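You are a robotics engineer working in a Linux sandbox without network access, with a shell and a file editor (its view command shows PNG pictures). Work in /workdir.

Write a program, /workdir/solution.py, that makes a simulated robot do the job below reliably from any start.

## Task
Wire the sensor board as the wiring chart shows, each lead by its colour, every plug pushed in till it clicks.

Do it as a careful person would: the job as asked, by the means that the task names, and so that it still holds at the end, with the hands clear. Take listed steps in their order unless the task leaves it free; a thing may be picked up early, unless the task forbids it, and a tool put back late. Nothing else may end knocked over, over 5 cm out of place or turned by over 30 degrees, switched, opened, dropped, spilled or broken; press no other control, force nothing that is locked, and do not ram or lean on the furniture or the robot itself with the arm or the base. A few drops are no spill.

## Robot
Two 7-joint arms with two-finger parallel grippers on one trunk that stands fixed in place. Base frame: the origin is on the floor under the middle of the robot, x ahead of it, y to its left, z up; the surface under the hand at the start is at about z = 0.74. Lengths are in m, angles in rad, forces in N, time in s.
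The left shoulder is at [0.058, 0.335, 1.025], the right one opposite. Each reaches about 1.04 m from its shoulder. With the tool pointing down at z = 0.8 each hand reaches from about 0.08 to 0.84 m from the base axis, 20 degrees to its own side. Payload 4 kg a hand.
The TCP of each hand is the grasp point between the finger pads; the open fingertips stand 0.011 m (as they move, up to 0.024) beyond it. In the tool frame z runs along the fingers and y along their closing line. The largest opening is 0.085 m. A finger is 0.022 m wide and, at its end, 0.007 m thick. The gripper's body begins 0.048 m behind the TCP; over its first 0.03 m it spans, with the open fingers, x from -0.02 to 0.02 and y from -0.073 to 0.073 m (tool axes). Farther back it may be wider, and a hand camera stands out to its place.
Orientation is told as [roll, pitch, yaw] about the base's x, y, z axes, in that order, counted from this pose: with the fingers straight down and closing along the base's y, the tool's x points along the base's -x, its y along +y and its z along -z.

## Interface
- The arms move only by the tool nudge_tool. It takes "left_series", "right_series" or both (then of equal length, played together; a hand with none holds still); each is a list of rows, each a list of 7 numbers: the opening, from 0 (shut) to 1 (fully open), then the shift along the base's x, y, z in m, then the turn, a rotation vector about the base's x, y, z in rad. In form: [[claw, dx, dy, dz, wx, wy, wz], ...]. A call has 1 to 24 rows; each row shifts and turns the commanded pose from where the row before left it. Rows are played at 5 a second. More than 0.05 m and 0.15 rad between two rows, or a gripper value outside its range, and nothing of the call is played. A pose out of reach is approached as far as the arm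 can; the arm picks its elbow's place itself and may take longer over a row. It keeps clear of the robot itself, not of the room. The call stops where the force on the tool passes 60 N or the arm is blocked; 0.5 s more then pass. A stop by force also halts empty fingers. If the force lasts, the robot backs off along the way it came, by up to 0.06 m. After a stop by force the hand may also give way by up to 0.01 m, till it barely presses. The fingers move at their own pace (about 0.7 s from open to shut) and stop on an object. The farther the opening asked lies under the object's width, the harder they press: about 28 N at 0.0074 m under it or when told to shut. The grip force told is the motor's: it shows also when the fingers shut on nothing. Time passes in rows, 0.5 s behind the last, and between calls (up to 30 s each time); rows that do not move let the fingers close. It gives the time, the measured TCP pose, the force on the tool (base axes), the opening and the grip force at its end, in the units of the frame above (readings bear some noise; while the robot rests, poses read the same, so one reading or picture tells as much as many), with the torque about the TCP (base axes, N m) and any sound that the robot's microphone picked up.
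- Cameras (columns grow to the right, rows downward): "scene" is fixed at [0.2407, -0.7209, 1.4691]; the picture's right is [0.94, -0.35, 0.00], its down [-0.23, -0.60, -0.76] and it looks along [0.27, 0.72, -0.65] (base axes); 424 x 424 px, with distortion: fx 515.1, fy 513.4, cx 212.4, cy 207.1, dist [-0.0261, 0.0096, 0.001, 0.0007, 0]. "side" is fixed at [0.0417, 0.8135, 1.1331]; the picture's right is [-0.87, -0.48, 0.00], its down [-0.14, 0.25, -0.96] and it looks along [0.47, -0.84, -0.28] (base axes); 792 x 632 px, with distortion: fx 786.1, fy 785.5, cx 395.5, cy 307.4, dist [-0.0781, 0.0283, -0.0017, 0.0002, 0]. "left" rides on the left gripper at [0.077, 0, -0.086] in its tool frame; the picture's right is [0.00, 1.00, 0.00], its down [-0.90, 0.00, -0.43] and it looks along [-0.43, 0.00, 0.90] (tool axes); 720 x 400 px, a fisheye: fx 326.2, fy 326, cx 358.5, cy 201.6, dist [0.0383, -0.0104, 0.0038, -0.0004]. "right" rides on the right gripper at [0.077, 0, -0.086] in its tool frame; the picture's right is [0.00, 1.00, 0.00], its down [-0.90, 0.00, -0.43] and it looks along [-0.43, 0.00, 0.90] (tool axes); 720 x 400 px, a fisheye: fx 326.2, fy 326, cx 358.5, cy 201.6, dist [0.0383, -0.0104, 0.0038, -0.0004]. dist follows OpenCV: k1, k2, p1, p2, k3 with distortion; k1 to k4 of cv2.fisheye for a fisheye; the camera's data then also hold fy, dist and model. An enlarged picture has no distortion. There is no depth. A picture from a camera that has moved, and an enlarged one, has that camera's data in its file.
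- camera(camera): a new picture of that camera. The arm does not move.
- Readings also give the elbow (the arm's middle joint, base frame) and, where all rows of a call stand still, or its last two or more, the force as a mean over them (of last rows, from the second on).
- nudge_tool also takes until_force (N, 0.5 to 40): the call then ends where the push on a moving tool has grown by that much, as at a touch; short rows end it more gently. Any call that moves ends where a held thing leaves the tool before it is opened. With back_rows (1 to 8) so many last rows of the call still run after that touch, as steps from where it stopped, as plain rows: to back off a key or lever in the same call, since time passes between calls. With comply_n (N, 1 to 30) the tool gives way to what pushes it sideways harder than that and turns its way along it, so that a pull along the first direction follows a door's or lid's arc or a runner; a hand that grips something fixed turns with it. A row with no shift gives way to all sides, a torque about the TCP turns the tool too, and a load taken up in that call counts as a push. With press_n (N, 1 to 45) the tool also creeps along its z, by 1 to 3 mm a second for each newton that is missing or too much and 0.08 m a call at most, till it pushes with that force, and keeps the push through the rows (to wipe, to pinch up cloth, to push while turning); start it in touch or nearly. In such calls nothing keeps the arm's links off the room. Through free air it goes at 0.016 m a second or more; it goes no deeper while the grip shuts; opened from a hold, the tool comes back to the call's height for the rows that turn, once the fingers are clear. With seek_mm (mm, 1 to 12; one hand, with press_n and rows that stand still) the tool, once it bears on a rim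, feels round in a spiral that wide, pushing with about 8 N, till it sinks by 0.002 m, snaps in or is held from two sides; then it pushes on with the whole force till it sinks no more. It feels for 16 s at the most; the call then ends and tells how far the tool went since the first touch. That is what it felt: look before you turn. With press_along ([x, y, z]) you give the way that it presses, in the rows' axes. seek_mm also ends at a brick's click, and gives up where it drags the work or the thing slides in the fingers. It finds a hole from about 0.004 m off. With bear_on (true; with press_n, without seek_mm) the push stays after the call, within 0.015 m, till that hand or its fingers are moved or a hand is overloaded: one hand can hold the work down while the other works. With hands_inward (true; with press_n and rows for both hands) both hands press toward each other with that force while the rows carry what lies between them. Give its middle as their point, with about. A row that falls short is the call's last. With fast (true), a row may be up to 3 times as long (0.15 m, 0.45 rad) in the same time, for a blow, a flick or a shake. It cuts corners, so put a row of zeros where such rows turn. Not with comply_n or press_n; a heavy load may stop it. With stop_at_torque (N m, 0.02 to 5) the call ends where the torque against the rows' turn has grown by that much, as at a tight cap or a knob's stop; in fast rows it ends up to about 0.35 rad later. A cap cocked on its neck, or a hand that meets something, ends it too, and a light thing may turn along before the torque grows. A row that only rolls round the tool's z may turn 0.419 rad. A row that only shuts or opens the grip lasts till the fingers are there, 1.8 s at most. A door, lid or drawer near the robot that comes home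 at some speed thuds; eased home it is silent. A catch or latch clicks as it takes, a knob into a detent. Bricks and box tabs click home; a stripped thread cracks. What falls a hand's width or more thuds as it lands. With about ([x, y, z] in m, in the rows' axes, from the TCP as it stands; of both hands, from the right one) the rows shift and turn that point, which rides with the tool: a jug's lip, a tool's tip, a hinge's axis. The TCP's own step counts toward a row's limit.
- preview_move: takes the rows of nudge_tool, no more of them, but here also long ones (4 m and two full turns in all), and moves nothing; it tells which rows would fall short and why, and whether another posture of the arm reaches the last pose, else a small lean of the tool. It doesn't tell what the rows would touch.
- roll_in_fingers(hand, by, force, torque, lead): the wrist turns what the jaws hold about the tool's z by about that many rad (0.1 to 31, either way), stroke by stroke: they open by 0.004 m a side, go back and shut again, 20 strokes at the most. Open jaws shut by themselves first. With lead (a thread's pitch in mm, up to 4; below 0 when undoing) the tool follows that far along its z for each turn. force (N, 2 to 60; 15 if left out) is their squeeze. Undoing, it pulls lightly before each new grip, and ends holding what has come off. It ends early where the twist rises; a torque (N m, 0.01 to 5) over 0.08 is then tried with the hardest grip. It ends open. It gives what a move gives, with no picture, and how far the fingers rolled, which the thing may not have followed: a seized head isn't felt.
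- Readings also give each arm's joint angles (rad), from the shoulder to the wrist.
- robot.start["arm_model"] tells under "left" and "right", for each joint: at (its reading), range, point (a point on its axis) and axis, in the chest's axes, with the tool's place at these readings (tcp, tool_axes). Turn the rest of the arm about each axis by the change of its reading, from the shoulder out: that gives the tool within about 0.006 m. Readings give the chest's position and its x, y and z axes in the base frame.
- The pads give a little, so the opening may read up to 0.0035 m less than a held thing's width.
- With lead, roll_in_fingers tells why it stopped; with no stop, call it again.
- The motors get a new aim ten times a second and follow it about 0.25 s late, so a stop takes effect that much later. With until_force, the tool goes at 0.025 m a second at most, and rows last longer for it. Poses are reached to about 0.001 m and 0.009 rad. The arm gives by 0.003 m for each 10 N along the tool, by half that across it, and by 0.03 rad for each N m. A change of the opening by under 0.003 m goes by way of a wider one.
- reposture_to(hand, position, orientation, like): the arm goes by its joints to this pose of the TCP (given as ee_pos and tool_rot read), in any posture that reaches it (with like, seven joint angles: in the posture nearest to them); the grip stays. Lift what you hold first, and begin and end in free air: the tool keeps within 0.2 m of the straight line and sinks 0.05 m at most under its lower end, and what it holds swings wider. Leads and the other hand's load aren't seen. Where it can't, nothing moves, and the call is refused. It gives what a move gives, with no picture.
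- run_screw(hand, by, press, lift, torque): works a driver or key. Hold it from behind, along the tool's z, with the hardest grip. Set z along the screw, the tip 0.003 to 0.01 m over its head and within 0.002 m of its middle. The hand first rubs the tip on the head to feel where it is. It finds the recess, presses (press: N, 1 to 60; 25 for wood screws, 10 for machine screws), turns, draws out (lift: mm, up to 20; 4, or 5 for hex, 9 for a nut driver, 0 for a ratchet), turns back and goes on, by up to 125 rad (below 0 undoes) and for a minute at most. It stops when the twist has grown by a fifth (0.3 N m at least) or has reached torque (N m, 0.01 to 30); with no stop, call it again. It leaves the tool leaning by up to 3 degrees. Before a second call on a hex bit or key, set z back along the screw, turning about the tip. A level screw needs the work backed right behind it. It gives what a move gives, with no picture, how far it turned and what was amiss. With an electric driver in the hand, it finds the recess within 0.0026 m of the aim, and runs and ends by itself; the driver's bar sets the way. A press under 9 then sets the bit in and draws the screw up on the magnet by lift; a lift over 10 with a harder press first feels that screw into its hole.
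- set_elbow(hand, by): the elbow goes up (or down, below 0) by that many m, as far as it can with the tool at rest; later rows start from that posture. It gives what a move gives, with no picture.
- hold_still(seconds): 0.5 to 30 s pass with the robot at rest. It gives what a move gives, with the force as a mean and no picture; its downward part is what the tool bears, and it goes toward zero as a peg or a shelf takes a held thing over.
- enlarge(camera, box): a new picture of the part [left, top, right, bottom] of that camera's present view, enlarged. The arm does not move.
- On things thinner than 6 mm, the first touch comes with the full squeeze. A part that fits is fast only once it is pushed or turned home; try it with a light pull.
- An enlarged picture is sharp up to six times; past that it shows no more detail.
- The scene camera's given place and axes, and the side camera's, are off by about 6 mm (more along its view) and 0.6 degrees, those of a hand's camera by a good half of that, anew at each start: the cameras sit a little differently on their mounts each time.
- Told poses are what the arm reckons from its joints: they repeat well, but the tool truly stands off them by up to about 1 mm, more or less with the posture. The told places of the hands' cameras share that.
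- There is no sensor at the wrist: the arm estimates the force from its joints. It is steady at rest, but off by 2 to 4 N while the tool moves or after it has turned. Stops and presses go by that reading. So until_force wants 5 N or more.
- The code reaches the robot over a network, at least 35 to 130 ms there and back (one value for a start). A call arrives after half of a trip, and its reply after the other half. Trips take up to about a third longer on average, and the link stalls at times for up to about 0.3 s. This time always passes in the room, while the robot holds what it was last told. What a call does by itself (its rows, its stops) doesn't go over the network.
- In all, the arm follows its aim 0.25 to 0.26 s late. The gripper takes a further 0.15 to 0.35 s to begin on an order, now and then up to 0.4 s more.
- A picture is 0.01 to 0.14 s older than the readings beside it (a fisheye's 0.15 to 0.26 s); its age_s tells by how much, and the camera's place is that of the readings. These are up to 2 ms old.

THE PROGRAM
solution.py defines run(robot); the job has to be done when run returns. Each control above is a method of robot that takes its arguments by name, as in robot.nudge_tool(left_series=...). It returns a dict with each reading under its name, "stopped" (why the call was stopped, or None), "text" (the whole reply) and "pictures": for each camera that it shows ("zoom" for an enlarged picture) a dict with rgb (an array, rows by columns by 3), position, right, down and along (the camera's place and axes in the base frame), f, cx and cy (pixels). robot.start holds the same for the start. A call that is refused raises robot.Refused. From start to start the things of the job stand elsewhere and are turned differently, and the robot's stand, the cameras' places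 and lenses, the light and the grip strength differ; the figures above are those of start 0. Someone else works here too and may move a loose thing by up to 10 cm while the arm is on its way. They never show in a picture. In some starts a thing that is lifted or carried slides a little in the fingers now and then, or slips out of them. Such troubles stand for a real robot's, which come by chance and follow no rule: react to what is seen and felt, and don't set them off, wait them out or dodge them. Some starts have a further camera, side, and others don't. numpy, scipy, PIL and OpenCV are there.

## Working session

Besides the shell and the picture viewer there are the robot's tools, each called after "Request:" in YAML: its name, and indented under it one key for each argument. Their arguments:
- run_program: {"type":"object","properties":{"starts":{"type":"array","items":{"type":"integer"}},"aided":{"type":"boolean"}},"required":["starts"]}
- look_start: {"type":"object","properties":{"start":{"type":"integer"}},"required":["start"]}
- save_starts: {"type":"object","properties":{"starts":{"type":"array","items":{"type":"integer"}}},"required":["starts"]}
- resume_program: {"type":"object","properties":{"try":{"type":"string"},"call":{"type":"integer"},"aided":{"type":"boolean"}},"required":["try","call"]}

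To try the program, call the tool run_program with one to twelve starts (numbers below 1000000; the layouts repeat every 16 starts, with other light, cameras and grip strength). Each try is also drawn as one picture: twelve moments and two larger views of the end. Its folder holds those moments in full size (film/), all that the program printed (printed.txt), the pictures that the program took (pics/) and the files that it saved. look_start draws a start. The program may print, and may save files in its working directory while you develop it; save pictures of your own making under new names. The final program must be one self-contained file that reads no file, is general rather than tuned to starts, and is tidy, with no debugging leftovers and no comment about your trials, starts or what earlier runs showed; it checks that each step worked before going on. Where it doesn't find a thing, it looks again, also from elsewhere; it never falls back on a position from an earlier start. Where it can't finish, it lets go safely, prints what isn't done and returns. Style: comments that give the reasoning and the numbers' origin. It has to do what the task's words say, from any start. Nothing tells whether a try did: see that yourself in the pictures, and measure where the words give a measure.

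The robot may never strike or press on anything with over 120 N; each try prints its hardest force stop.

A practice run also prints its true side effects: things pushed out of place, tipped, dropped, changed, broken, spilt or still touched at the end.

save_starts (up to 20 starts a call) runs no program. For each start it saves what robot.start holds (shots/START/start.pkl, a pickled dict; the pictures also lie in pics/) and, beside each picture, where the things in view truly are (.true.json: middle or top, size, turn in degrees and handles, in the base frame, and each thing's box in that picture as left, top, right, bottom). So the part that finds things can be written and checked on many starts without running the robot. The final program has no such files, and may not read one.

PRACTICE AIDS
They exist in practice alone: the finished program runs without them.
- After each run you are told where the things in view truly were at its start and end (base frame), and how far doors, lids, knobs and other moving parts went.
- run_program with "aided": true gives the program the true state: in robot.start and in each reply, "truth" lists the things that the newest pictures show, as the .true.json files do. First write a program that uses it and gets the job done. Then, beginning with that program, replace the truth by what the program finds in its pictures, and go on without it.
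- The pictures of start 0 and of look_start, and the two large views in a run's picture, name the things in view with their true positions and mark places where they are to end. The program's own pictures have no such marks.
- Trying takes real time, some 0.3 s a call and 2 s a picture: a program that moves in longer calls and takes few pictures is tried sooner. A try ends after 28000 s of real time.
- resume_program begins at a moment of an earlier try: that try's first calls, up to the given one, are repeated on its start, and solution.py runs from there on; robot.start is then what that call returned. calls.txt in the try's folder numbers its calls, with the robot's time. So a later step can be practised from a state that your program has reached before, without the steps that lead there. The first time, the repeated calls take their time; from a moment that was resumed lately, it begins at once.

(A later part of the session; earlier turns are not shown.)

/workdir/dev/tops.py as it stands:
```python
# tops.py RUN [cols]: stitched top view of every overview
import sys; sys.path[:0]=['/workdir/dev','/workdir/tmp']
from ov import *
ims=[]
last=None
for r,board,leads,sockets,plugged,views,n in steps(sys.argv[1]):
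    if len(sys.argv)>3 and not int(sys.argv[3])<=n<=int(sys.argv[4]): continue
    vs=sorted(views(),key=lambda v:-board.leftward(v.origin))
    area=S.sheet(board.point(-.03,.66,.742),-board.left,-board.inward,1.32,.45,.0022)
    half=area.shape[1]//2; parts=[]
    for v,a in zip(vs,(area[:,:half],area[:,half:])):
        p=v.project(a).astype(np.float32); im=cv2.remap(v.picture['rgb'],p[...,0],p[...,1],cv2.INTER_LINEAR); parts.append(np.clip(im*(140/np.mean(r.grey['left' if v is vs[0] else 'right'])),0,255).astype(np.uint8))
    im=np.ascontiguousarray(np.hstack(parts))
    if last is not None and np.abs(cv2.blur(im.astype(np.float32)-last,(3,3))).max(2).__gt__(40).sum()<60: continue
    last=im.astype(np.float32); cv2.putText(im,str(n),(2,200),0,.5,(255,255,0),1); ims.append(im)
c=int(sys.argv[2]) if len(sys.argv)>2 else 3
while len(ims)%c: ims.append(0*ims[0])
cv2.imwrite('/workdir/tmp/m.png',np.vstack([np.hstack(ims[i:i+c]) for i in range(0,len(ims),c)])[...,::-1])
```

Request:
run_program:
  starts: [146,147,148,149,150,151,152,153,154,155,156,157]

```text
start 146: the program ran to its end; ended at 778 s after 410 calls; force stops 0; side effects: none; picture: runs/029_start146/film.png
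truly, at the start (base frame, m): yellow lead middle [0.524, 0.252, 0.743]; yellow plug middle [0.494, 0.082, 0.747], turned -6.0 degrees; yellow plug middle [0.534, 0.085, 0.747], turned -180.0 degrees; purple lead middle [0.498, -0.311, 0.744]; purple plug middle [0.457, -0.153, 0.747], turned -7.0 degrees; purple plug middle [0.526, -0.133, 0.748], turned -172.0 degrees; blue lead middle [0.616, 0.271, 0.743]; blue plug middle [0.582, 0.109, 0.747], turned -12.0 degrees; blue plug middle [0.623, 0.096, 0.747], turned 2.0 degrees; green lead middle [0.4, 0.348, 0.743]; green plug middle [0.445, 0.183, 0.747], turned -157.0 degrees; green plug middle [0.484, 0.2, 0.747], turned -157.0 degrees; orange lead middle [0.546, -0.201, 0.743]; orange plug middle [0.583, -0.035, 0.747], turned 161.0 degrees; orange plug middle [0.622, -0.048, 0.747], turned 144.0 degrees
truly, at the end (base frame, m): yellow lead middle [0.562, 0.198, 0.761]; yellow plug middle [0.693, 0.375, 0.789], turned -86.0 degrees; yellow plug middle [0.693, 0.018, 0.789], turned -135.0 degrees; purple lead middle [0.54, 0.083, 0.761]; purple plug middle [0.693, 0.221, 0.789], turned 85.0 degrees; purple plug middle [0.693, -0.051, 0.789], turned -76.0 degrees; blue lead middle [0.56, -0.055, 0.756]; blue plug middle [0.693, 0.085, 0.79], turned 94.0 degrees; blue plug middle [0.693, -0.19, 0.789], turned 101.0 degrees; green lead middle [0.585, -0.169, 0.772]; green plug middle [0.693, -0.085, 0.789], turned -106.0 degrees; green plug middle [0.693, -0.285, 0.789], turned 82.0 degrees; orange lead middle [0.555, -0.199, 0.76]; orange plug middle [0.693, -0.017, 0.79], turned -84.0 degrees; orange plug middle [0.693, -0.38, 0.789], turned 3.0 degrees
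3p 3d 1d 1p 6p 6d 5d 5p [192R] [202R] [212R] [222R] 4~70 4p 4d All leads are plugged in.
real s 1540

start 147: the program ran to its end; ended at 805 s after 422 calls; force stops 0; side effects: none; picture: runs/029_start147/film.png
truly, at the start (base frame, m): yellow lead middle [0.376, 0.188, 0.747]; yellow plug middle [0.41, 0.023, 0.747], turned -159.0 degrees; yellow plug middle [0.449, 0.038, 0.747], turned -159.0 degrees; purple lead middle [0.371, -0.318, 0.744]; purple plug middle [0.353, -0.147, 0.747], turned 0.0 degrees; purple plug middle [0.394, -0.151, 0.747], turned -179.0 degrees; blue lead middle [0.432, 0.286, 0.745]; blue plug middle [0.517, 0.14, 0.747], turned -138.0 degrees; blue plug middle [0.556, 0.167, 0.747], turned -146.0 degrees; green lead middle [0.42, 0.327, 0.743]; green plug middle [0.316, 0.192, 0.747], turned 151.0 degrees; green plug middle [0.351, 0.171, 0.747], turned 153.0 degrees; orange lead middle [0.466, -0.225, 0.744]; orange plug middle [0.532, -0.071, 0.747], turned 159.0 degrees; orange plug middle [0.571, -0.087, 0.747], turned 150.0 degrees; wiring chart middle [0.795, -0.019, 0.903], turned -90.0 degrees
truly, at the end (base frame, m): yellow lead middle [0.451, 0.187, 0.763]; yellow plug middle [0.593, 0.017, 0.79], turned -118.0 degrees; yellow plug middle [0.593, 0.375, 0.79], turned 91.0 degrees; purple lead middle [0.448, 0.087, 0.762]; purple plug middle [0.593, -0.051, 0.789], turned 88.0 degrees; purple plug middle [0.593, 0.22, 0.79], turned 89.0 degrees; blue lead middle [0.48, -0.049, 0.76]; blue plug middle [0.593, 0.085, 0.79], turned 109.0 degrees; blue plug middle [0.593, -0.19, 0.79], turned 111.0 degrees; green lead middle [0.444, -0.186, 0.764]; green plug middle [0.593, -0.085, 0.79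], turned -112.0 degrees; green plug middle [0.593, -0.285, 0.79], turned 97.0 degrees; orange lead middle [0.457, -0.202, 0.758]; orange plug middle [0.593, -0.017, 0.79], turned 87.0 degrees; orange plug middle [0.593, -0.38, 0.79], turned 84.0 degrees
4p 4d 1d 1p 3p 3d 5d [172R] [182R] [192R] [206relay] 5d 5p 6~-3 6d 6p All leads are plugged in.
real s 1496

start 148: the program ran to its end; ended at 1088 s after 568 calls; force stops 0; side effects: none; picture: runs/029_start148/film.png
truly, at the start (base frame, m): yellow lead middle [0.468, 0.256, 0.743]; yellow plug middle [0.405, 0.089, 0.747], turned 162.0 degrees; yellow plug middle [0.449, 0.096, 0.747], turned 165.0 degrees; purple lead middle [0.405, -0.241, 0.743]; purple plug middle [0.346, -0.08, 0.747], turned -167.0 degrees; purple plug middle [0.387, -0.071, 0.747], turned -168.0 degrees; blue lead middle [0.533, 0.373, 0.744]; blue plug middle [0.535, 0.215, 0.748], turned 15.0 degrees; blue plug middle [0.564, 0.197, 0.747], turned 3.0 degrees; green lead middle [0.368, 0.33, 0.743]; green plug middle [0.314, 0.169, 0.747], turned 168.0 degrees; green plug middle [0.355, 0.16, 0.747], turned 168.0 degrees; orange lead middle [0.536, -0.203, 0.743]; orange plug middle [0.518, -0.033, 0.747], turned 179.0 degrees; orange plug middle [0.56, -0.034, 0.747], turned 178.0 degrees
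truly, at the end (base frame, m): yellow lead middle [0.466, 0.224, 0.782]; yellow plug middle [0.593, 0.067, 0.789], turned -91.0 degrees; yellow plug middle [0.593, 0.425, 0.789], turned 87.0 degrees; purple lead middle [0.463, 0.124, 0.773]; purple plug middle [0.593, 0.27, 0.789], turned 81.0 degrees; purple plug middle [0.593, -0.001, 0.79], turned 92.0 degrees; blue lead middle [0.462, 0.05, 0.779]; blue plug middle [0.593, -0.14, 0.79], turned -99.0 degrees; blue plug middle [0.593, 0.135, 0.789], turned -102.0 degrees; green lead middle [0.432, -0.13, 0.772]; green plug middle [0.593, -0.235, 0.79], turned -88.0 degrees; green plug middle [0.593, -0.035, 0.789], turned -115.0 degrees; orange lead middle [0.456, -0.15, 0.758]; orange plug middle [0.593, 0.033, 0.789], turned 71.0 degrees; orange plug middle [0.593, -0.33, 0.789], turned -53.0 degrees
4p 4~104 4d 6p 6d 1~338 5~-3 5d 5p 1d 1~83 1p [271caught] [279SQ] [303caught] 3p [326caught] 3~316 [346caught] 3~340 [359P] [373relay] [376caught] [394NC] 3p 3d All leads are plugged in.
real s 2075

start 149: the program ran to its end; ended at 867 s after 442 calls; force stops 0; side effects: none; picture: runs/029_start149/film.png
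truly, at the start (base frame, m): yellow lead middle [0.459, 0.175, 0.747]; yellow plug middle [0.5, 0.013, 0.747], turned -158.0 degrees; yellow plug middle [0.539, 0.029, 0.747], turned -158.0 degrees; purple lead middle [0.414, -0.296, 0.743]; purple plug middle [0.443, -0.128, 0.747], turned 163.0 degrees; purple plug middle [0.483, -0.14, 0.747], turned 162.0 degrees; blue lead middle [0.576, 0.261, 0.744]; blue plug middle [0.621, 0.098, 0.747], turned -160.0 degrees; blue plug middle [0.66, 0.112, 0.747], turned -157.0 degrees; green lead middle [0.489, 0.283, 0.744]; green plug middle [0.417, 0.128, 0.747], turned 162.0 degrees; green plug middle [0.458, 0.115, 0.747], turned 162.0 degrees; orange lead middle [0.647, -0.288, 0.743]; orange plug middle [0.608, -0.121, 0.747], turned -174.0 degrees; orange plug middle [0.65, -0.117, 0.747], turned -175.0 degrees
truly, at the end (base frame, m): yellow lead middle [0.552, 0.202, 0.764]; yellow plug middle [0.693, 0.017, 0.79], turned -106.0 degrees; yellow plug middle [0.693, 0.375, 0.79], turned 90.0 degrees; purple lead middle [0.539, 0.088, 0.761]; purple plug middle [0.693, 0.22, 0.789], turned 85.0 degrees; purple plug middle [0.693, -0.05, 0.789], turned 80.0 degrees; blue lead middle [0.56, -0.052, 0.76]; blue plug middle [0.693, 0.085, 0.789], turned -109.0 degrees; blue plug middle [0.693, -0.19, 0.79], turned 98.0 degrees; green lead middle [0.545, -0.182, 0.762]; green plug middle [0.693, -0.085, 0.79], turned -105.0 degrees; green plug middle [0.693, -0.285, 0.79], turned -98.0 degrees; orange lead middle [0.556, -0.198, 0.759]; orange plug middle [0.693, -0.017, 0.789], turned 73.0 degrees; orange plug middle [0.693, -0.38, 0.79], turned 66.0 degrees
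4p 4d 1d 1p 3p 3~411 [148P] [162relay] 3p 3d 5d 5p [242R] [252R] 6~-3 6p 6d All leads are plugged in.
real s 1538

start 150: the program ran to its end; ended at 657 s after 350 calls; force stops 0; side effects: none; picture: runs/029_start150/film.png
truly, at the start (base frame, m): yellow lead middle [0.389, 0.197, 0.743]; yellow plug middle [0.417, 0.029, 0.747], turned -164.0 degrees; yellow plug middle [0.458, 0.041, 0.747], turned -164.0 degrees; purple lead middle [0.429, -0.225, 0.743]; purple plug middle [0.351, -0.073, 0.747], turned -160.0 degrees; purple plug middle [0.391, -0.059, 0.747], turned -161.0 degrees; blue lead middle [0.552, 0.292, 0.743]; blue plug middle [0.518, 0.133, 0.747], turned -21.0 degrees; blue plug middle [0.557, 0.118, 0.747], turned -20.0 degrees; green lead middle [0.256, 0.315, 0.721]; green plug middle [0.302, 0.154, 0.747], turned -152.0 degrees; green plug middle [0.339, 0.175, 0.747], turned -151.0 degrees; orange lead middle [0.559, -0.226, 0.743]; orange plug middle [0.513, -0.065, 0.747], turned -168.0 degrees; orange plug middle [0.554, -0.056, 0.747], turned -168.0 degrees; wiring chart middle [0.835, 0.045, 0.903], turned -87.0 degrees
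truly, at the end (base frame, m): yellow lead middle [0.454, 0.194, 0.775]; yellow plug middle [0.593, 0.017, 0.79], turned -96.0 degrees; yellow plug middle [0.593, 0.375, 0.79], turned 87.0 degrees; purple lead middle [0.454, 0.083, 0.786]; purple plug middle [0.593, 0.22, 0.79], turned -108.0 degrees; purple plug middle [0.593, -0.051, 0.79], turned 89.0 degrees; blue lead middle [0.444, -0.081, 0.764]; blue plug middle [0.593, -0.19, 0.789], turned 98.0 degrees; blue plug middle [0.593, 0.085, 0.79], turned 91.0 degrees; green lead middle [0.444, -0.171, 0.782]; green plug middle [0.593, -0.285, 0.79], turned -89.0 degrees; green plug middle [0.593, -0.085, 0.79], turned -90.0 degrees; orange lead middle [0.452, -0.191, 0.761]; orange plug middle [0.593, -0.017, 0.79], turned 86.0 degrees; orange plug middle [0.593, -0.38, 0.79], turned 89.0 degrees
4p 4d 6p 6d 1d 1p 3p 3d 5p 5d All leads are plugged in.
real s 1324

start 151: the program ran to its end; ended at 830 s after 441 calls; force stops 0; side effects: none; picture: runs/029_start151/film.png
truly, at the start (base frame, m): yellow lead middle [0.376, 0.292, 0.743]; yellow plug middle [0.403, 0.125, 0.747], turned -164.0 degrees; yellow plug middle [0.444, 0.134, 0.747], turned -164.0 degrees; purple lead middle [0.444, -0.13, 0.743]; purple plug middle [0.361, 0.021, 0.747], turned -160.0 degrees; purple plug middle [0.401, 0.034, 0.747], turned -158.0 degrees; blue lead middle [0.53, 0.282, 0.743]; blue plug middle [0.501, 0.114, 0.747], turned -3.0 degrees; blue plug middle [0.543, 0.112, 0.747], turned -2.0 degrees; green lead middle [0.29, 0.417, 0.743]; green plug middle [0.31, 0.235, 0.747], turned -170.0 degrees; green plug middle [0.347, 0.276, 0.748], turned -179.0 degrees; orange lead middle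 [0.432, -0.266, 0.745]; orange plug middle [0.501, -0.11, 0.748], turned 157.0 degrees; orange plug middle [0.527, -0.126, 0.748], turned -43.0 degrees; wiring chart middle [0.83, 0.04, 0.903], turned -98.0 degrees
truly, at the end (base frame, m): yellow lead middle [0.481, 0.245, 0.763]; yellow plug middle [0.593, 0.425, 0.789], turned -105.0 degrees; yellow plug middle [0.593, 0.067, 0.79], turned -106.0 degrees; purple lead middle [0.44, 0.119, 0.772]; purple plug middle [0.593, 0.27, 0.79], turned -91.0 degrees; purple plug middle [0.593, -0.001, 0.789], turned 76.0 degrees; blue lead middle [0.449, 0.004, 0.77]; blue plug middle [0.593, 0.135, 0.79], turned -90.0 degrees; blue plug middle [0.593, -0.14, 0.79], turned -93.0 degrees; green lead middle [0.435, -0.128, 0.767]; green plug middle [0.593, -0.035, 0.79], turned -87.0 degrees; green plug middle [0.593, -0.235, 0.789], turned -117.0 degrees; orange lead middle [0.461, -0.152, 0.766]; orange plug middle [0.593, -0.33, 0.79], turned -89.0 degrees; orange plug middle [0.593, 0.033, 0.79], turned -91.0 degrees
4p [49relay] 4p 4d 6d 6~17 6p [152slip] 1d 1p 3p 3d [253R] 5~-3 5p 5d All leads are plugged in.
real s 1634

start 152: the program ran to its end; ended at 814 s after 417 calls; force stops 0; side effects: none; picture: runs/029_start152/film.png
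truly, at the start (base frame, m): yellow lead middle [0.588, 0.217, 0.745]; yellow plug middle [0.518, 0.063, 0.747], turned -21.0 degrees; yellow plug middle [0.564, 0.048, 0.747], turned -12.0 degrees; purple lead middle [0.387, -0.323, 0.742]; purple plug middle [0.43, -0.157, 0.747], turned -22.0 degrees; purple plug middle [0.469, -0.173, 0.747], turned -22.0 degrees; blue lead middle [0.57, 0.224, 0.745]; blue plug middle [0.641, 0.073, 0.747], turned -161.0 degrees; blue plug middle [0.673, 0.089, 0.747], turned -146.0 degrees; green lead middle [0.526, 0.266, 0.747]; green plug middle [0.401, 0.154, 0.748], turned 128.0 degrees; green plug middle [0.439, 0.125, 0.747], turned 154.0 degrees; orange lead middle [0.667, -0.313, 0.743]; orange plug middle [0.622, -0.163, 0.747], turned -148.0 degrees; orange plug middle [0.657, -0.14, 0.747], turned -149.0 degrees
truly, at the end (base frame, m): yellow lead middle [0.554, 0.144, 0.761]; yellow plug middle [0.693, -0.033, 0.789], turned 113.0 degrees; yellow plug middle [0.693, 0.325, 0.789], turned -128.0 degrees; purple lead middle [0.571, 0.055, 0.759]; purple plug middle [0.693, -0.1, 0.79], turned 83.0 degrees; purple plug middle [0.693, 0.171, 0.789], turned 77.0 degrees; blue lead middle [0.56, -0.105, 0.764]; blue plug middle [0.693, -0.24, 0.789], turned -87.0 degrees; blue plug middle [0.693, 0.035, 0.789], turned 74.0 degrees; green lead middle [0.641, -0.308, 0.762]; green plug middle [0.694, -0.335, 0.79], turned -86.0 degrees; green plug middle [0.693, -0.135, 0.789], turned 48.0 degrees; orange lead middle [0.556, -0.237, 0.768]; orange plug middle [0.693, -0.067, 0.789], turned 76.0 degrees; orange plug middle [0.693, -0.43, 0.789], turned 94.0 degrees
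4p 4d 6~17 6p 6d 5d 5p [177slip] [188R] 1~245 1d 1p 3p 3d All leads are plugged in.
real s 1459

start 153: the program ran to its end; ended at 794 s after 437 calls; force stops 0; side effects: none; picture: runs/029_start153/film.png
truly, at the start (base frame, m): yellow lead middle [0.501, 0.23, 0.743]; yellow plug middle [0.414, 0.083, 0.747], turned 156.0 degrees; yellow plug middle [0.452, 0.066, 0.747], turned 156.0 degrees; purple lead middle [0.35, -0.167, 0.743]; purple plug middle [0.37, 0.003, 0.747], turned 166.0 degrees; purple plug middle [0.411, -0.007, 0.747], turned 165.0 degrees; blue lead middle [0.56, 0.243, 0.744]; blue plug middle [0.506, 0.086, 0.747], turned -18.0 degrees; blue plug middle [0.545, 0.073, 0.747], turned -18.0 degrees; green lead middle [0.336, 0.284, 0.743]; green plug middle [0.321, 0.114, 0.747], turned -178.0 degrees; green plug middle [0.363, 0.116, 0.747], turned -178.0 degrees; orange lead middle [0.455, -0.346, 0.743]; orange plug middle [0.502, -0.182, 0.747], turned 157.0 degrees; orange plug middle [0.541, -0.198, 0.747], turned 156.0 degrees; wiring chart middle [0.807, 0.074, 0.903], turned -87.0 degrees
truly, at the end (base frame, m): yellow lead middle [0.496, 0.19, 0.787]; yellow plug middle [0.593, 0.375, 0.789], turned -100.0 degrees; yellow plug middle [0.593, 0.017, 0.79], turned -113.0 degrees; purple lead middle [0.458, 0.084, 0.762]; purple plug middle [0.593, -0.051, 0.79], turned 86.0 degrees; purple plug middle [0.593, 0.22, 0.789], turned 74.0 degrees; blue lead middle [0.476, 0.018, 0.764]; blue plug middle [0.593, -0.19, 0.79], turned -102.0 degrees; blue plug middle [0.593, 0.085, 0.79], turned 91.0 degrees; green lead middle [0.44, -0.181, 0.763]; green plug middle [0.593, -0.085, 0.789],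 turned 169.0 degrees; green plug middle [0.593, -0.285, 0.79], turned 166.0 degrees; orange lead middle [0.455, -0.19, 0.77]; orange plug middle [0.593, -0.017, 0.79], turned 1.0 degrees; orange plug middle [0.593, -0.38, 0.79], turned 91.0 degrees
4p 4d 6p [87P] 6~278 6d 1d 1p 3p [199R] [216caught] 3~68 3d lead 1: has come out of the device for port 1.
1d 5p 5d All leads are plugged in.
real s 1532

start 154: the program ran to its end; ended at 833 s after 418 calls; force stops 0; side effects: none; picture: runs/029_start154/film.png
truly, at the start (base frame, m): yellow lead middle [0.495, 0.28, 0.744]; yellow plug middle [0.442, 0.116, 0.747], turned 172.0 degrees; yellow plug middle [0.478, 0.113, 0.747], turned 171.0 degrees; purple lead middle [0.469, -0.197, 0.745]; purple plug middle [0.366, -0.06, 0.747], turned -149.0 degrees; purple plug middle [0.403, -0.04, 0.747], turned -151.0 degrees; blue lead middle [0.545, 0.259, 0.744]; blue plug middle [0.529, 0.091, 0.747], turned -6.0 degrees; blue plug middle [0.567, 0.088, 0.747], turned 2.0 degrees; green lead middle [0.356, 0.366, 0.743]; green plug middle [0.386, 0.198, 0.747], turned -163.0 degrees; green plug middle [0.426, 0.211, 0.747], turned -163.0 degrees; orange lead middle [0.488, -0.178, 0.744]; orange plug middle [0.535, -0.015, 0.747], turned -15.0 degrees; orange plug middle [0.573, -0.03, 0.747], turned -21.0 degrees
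truly, at the end (base frame, m): yellow lead middle [0.504, 0.244, 0.766]; yellow plug middle [0.643, 0.067, 0.789], turned -103.0 degrees; yellow plug middle [0.643, 0.425, 0.789], turned 88.0 degrees; purple lead middle [0.489, 0.132, 0.765]; purple plug middle [0.643, 0.27, 0.789], turned 72.0 degrees; purple plug middle [0.643, 0.0, 0.79], turned 76.0 degrees; blue lead middle [0.522, -0.022, 0.776]; blue plug middle [0.643, 0.135, 0.79], turned -85.0 degrees; blue plug middle [0.643, -0.14, 0.789], turned 103.0 degrees; green lead middle [0.518, -0.1, 0.761]; green plug middle [0.643, -0.035, 0.789], turned 107.0 degrees; green plug middle [0.643, -0.235, 0.789], turned 98.0 degrees; orange lead middle [0.548, -0.147, 0.772]; orange plug middle [0.643, 0.033, 0.79], turned -95.0 degrees; orange plug middle [0.643, -0.33, 0.789], turned -90.0 degrees
6d 6p 3p 3d 1d 1p [155caught] 4~158 5p 5d [208R] [219P] [230R] 4~168 4p 4d All leads are plugged in.
real s 1600

start 155: the program ran to its end; ended at 732 s after 388 calls; force stops 0; side effects: none; picture: runs/029_start155/film.png
truly, at the start (base frame, m): yellow lead middle [0.398, 0.266, 0.745]; yellow plug middle [0.434, 0.102, 0.748], turned -135.0 degrees; yellow plug middle [0.469, 0.109, 0.747], turned 10.0 degrees; purple lead middle [0.387, -0.337, 0.744]; purple plug middle [0.339, -0.172, 0.747], turned -171.0 degrees; purple plug middle [0.38, -0.167, 0.747], turned -175.0 degrees; blue lead middle [0.577, 0.216, 0.743]; blue plug middle [0.519, 0.068, 0.747], turned -34.0 degrees; blue plug middle [0.554, 0.045, 0.747], turned -33.0 degrees; green lead middle [0.432, 0.217, 0.743]; green plug middle [0.312, 0.095, 0.747], turned -30.0 degrees; green plug middle [0.348, 0.074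, 0.747], turned 159.0 degrees; orange lead middle [0.457, -0.254, 0.744]; orange plug middle [0.496, -0.089, 0.747], turned -16.0 degrees; orange plug middle [0.535, -0.101, 0.747], turned -22.0 degrees
truly, at the end (base frame, m): yellow lead middle [0.492, 0.153, 0.774]; yellow plug middle [0.593, 0.325, 0.79], turned -62.0 degrees; yellow plug middle [0.593, -0.033, 0.79], turned -93.0 degrees; purple lead middle [0.447, 0.039, 0.77]; purple plug middle [0.593, -0.101, 0.79], turned 75.0 degrees; purple plug middle [0.593, 0.17, 0.79], turned 90.0 degrees; blue lead middle [0.447, -0.132, 0.758]; blue plug middle [0.593, -0.24, 0.789], turned 99.0 degrees; blue plug middle [0.593, 0.035, 0.79], turned -95.0 degrees; green lead middle [0.445, -0.232, 0.763]; green plug middle [0.593, -0.135, 0.79], turned -98.0 degrees; green plug middle [0.594, -0.335, 0.79], turned -99.0 degrees; orange lead middle [0.481, -0.247, 0.763]; orange plug middle [0.594, -0.43, 0.789], turned 67.0 degrees; orange plug middle [0.593, -0.067, 0.79], turned -87.0 degrees
4p 4d 1d 1p 3p 3d 6d 6p [191P] [201P] 5~119 5p 5d All leads are plugged in.
real s 1359

start 156: the program ran to its end; ended at 700 s after 367 calls; force stops 0; side effects: none; picture: runs/029_start156/film.png
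truly, at the start (base frame, m): yellow lead middle [0.374, 0.301, 0.744]; yellow plug middle [0.377, 0.133, 0.747], turned 180.0 degrees; yellow plug middle [0.419, 0.14, 0.75], turned -55.0 degrees; purple lead middle [0.289, -0.265, 0.743]; purple plug middle [0.317, -0.097, 0.747], turned 163.0 degrees; purple plug middle [0.357, -0.109, 0.747], turned 163.0 degrees; blue lead middle [0.438, 0.156, 0.743]; blue plug middle [0.408, -0.01, 0.747], turned 29.0 degrees; blue plug middle [0.445, 0.01, 0.747], turned -161.0 degrees; green lead middle [0.26, 0.309, 0.743]; green plug middle [0.273, 0.136, 0.747], turned 3.0 degrees; green plug middle [0.312, 0.152, 0.747], turned 9.0 degrees; orange lead middle [0.53, -0.307, 0.743]; orange plug middle [0.476, -0.163, 0.747], turned -141.0 degrees; orange plug middle [0.509, -0.137, 0.747], turned -143.0 degrees; wiring chart middle [0.783, -0.092, 0.903], turned -86.0 degrees
truly, at the end (base frame, m): yellow lead middle [0.42, 0.127, 0.784]; yellow plug middle [0.543, 0.325, 0.789], turned -112.0 degrees; yellow plug middle [0.543, -0.033, 0.789], turned 84.0 degrees; purple lead middle [0.436, 0.026, 0.781]; purple plug middle [0.543, -0.101, 0.79], turned -93.0 degrees; purple plug middle [0.543, 0.17, 0.789], turned 128.0 degrees; blue lead middle [0.395, -0.102, 0.768]; blue plug middle [0.543, 0.035, 0.79], turned -98.0 degrees; blue plug middle [0.543, -0.24, 0.789], turned 82.0 degrees; green lead middle [0.385, -0.232, 0.774]; green plug middle [0.543, -0.135, 0.79], turned -88.0 degrees; green plug middle [0.543, -0.335, 0.789], turned -118.0 degrees; orange lead middle [0.408, -0.229, 0.774]; orange plug middle [0.543, -0.067, 0.79], turned 85.0 degrees; orange plug middle [0.544, -0.43, 0.79], turned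 94.0 degrees
4p 4d 1p 1d 3p 3d 6d 6p [200slip] 5p 5d All leads are plugged in.
real s 1375

start 157: the program ran to its end; ended at 850 s after 419 calls; force stops 0; side effects: none; picture: runs/029_start157/film.png
truly, at the start (base frame, m): yellow lead middle [0.542, 0.124, 0.743]; yellow plug middle [0.452, -0.021, 0.747], turned 155.0 degrees; yellow plug middle [0.491, -0.039, 0.747], turned 155.0 degrees; purple lead middle [0.433, -0.412, 0.743]; purple plug middle [0.407, -0.243, 0.747], turned -178.0 degrees; purple plug middle [0.449, -0.242, 0.747], turned -179.0 degrees; blue lead middle [0.611, 0.136, 0.744]; blue plug middle [0.563, -0.025, 0.747], turned -14.0 degrees; blue plug middle [0.604, -0.035, 0.747], turned -14.0 degrees; green lead middle [0.444, 0.203, 0.743]; green plug middle [0.356, 0.056, 0.747], turned 156.0 degrees; green plug middle [0.395, 0.039, 0.747], turned 156.0 degrees; orange lead middle [0.515, -0.323, 0.743]; orange plug middle [0.486, -0.154, 0.747], turned -177.0 degrees; orange plug middle [0.528, -0.152, 0.747], turned -178.0 degrees
truly, at the end (base frame, m): yellow lead middle [0.53, 0.148, 0.783]; yellow plug middle [0.643, 0.325, 0.79], turned -77.0 degrees; yellow plug middle [0.643, -0.033, 0.79], turned 155.0 degrees; purple lead middle [0.49, 0.037, 0.759]; purple plug middle [0.643, 0.17, 0.79], turned 85.0 degrees; purple plug middle [0.643, -0.101, 0.79], turned 88.0 degrees; blue lead middle [0.492, -0.11, 0.76]; blue plug middle [0.643, 0.035, 0.79], turned -125.0 degrees; blue plug middle [0.643, -0.24, 0.79], turned -89.0 degrees; green lead middle [0.495, -0.205, 0.787]; green plug middle [0.643, -0.335, 0.79], turned -88.0 degrees; green plug middle [0.643, -0.135, 0.789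], turned -119.0 degrees; orange lead middle [0.505, -0.25, 0.76]; orange plug middle [0.643, -0.067, 0.789], turned 41.0 degrees; orange plug middle [0.643, -0.43, 0.789], turned 87.0 degrees
4p 4d 1p 1d 6p 6d [152R] 3p [189relay] 3p 3d [230D] 5~102 5d 5p All leads are plugged in.
real s 1521
```

```bash
cd /workdir; python3 dev/tops.py 029_start148 3 250 420; grep -n '^##\|^PRINT\|> table\|> extr' runs/029_start148/trace.txt | awk -F: '$1>0' | sed -n '/lead 1: clicked into port 1/,$p' | grep -v 'squeeze\|push_home' | cut -d: -f2- | cut -c1-170 | head -70
```

```text
PRINT lead 1: clicked into port 1.
   > table 3: 193/11/-54 138/-6/-84
   > extr 3 193 0.5 190/11
   > extr 3 138 0.5 138/-6
## plug_in [left, lead 3, Plug(tip [0.4361, 0.0334, 0.7475] yaw -54 pitch 0.0 sc 1.00), port 3, [[0.4201, 0.0601, 0.74], [0.4811, 0.5493, 0.7475], True]]
PRINT lead 3: is caught, and is laid down early.
PRINT Setback: the plug of lead 3 is not squarely in the fingers.
## recover []
## lay_down [left, lead 3, H([0.49, 0.067] yaw -0 s 0.034), None]
   > table 3: 94/-1/-72 169/104/-42
   > extr 3 94 0.5 130/-1
   > extr 3 169 0.5 169/104
## plug_in [left, lead 3, Plug(tip [0.526, 0.0173, 0.7475] yaw -72 pitch 0.0 sc 0.85), port 3, [[0.48, 0.0487, 0.74], [0.4811, 0.5493, 0.7475], True]]
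PRINT lead 3: is caught, and is laid down early.
PRINT lead 3: clicked into port 3.
   > table 3: 19/-1/-156
## shift [lead 3, Plug(tip [0.5612, 0.0344, 0.7475] yaw -156 pitch 0.0 sc 0.68)]
## lay_down [left, lead 3, H([0.386, -0.043] yaw 14 s 0.316), [0.5612, 0.0344, 0.7475]]
PRINT lead 3: is caught, and is laid down early.
PRINT lead 3: shifted by a hold 316 mm from its tip.
   > table 3: 17/-2/-156
## shift [lead 3, Plug(tip [0.563, 0.0332, 0.7475] yaw -156 pitch 0.0 sc 0.79)]
## lay_down [left, lead 3, H([0.366, -0.051] yaw 3 s 0.340), [0.563, 0.0332, 0.7475]]
PRINT lead 3: is caught, and is laid down early.
PRINT lead 3: shifted by a hold 340 mm from its tip.
   > table 3: 168/83/-12
## plug_in [left, lead 3, Plug(tip [0.4746, 0.1251, 0.7475] yaw -12 pitch 0.0 sc 0.70), the device for port 3, None]
PRINT Setback: no plug of lead 3 is plainly there.
## recover []
   > table 
## relay [lead 3, port 3]
PRINT lead 3: is drawn out of port 3, to be laid anew.
PRINT lead 3: is caught, and is laid down early.
PRINT Setback: the plug of lead 3 did not click into port 3.
## recover []
## lay_down [left, lead 3, H([0.49, 0.066] yaw 0 s 0.034), None]
   > table 3: 118/39/6 179/109/54
   > extr 3 118 0.5 130/39
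   > extr 3 179 0.5 179/109
## plug_in [left, lead 3, Plug(tip [0.5249, 0.092, 0.7475] yaw 6 pitch 0.0 sc 0.97), port 3, [[0.4801, 0.0886, 0.74], [0.4811, 0.5493, 0.7475], True]]
PRINT lead 3: clicked into port 3.
   > table 3: 145/337/72
## plug_in [left, lead 3, Plug(tip [0.4761, 0.4173, 0.7475] yaw 72 pitch 0.0 sc 0.80), the device for port 3, None]
PRINT lead 3: clicked into the device for port 3.
## check_seated []
## check_seated []
## recover []
PRINT All leads are plugged in.
```

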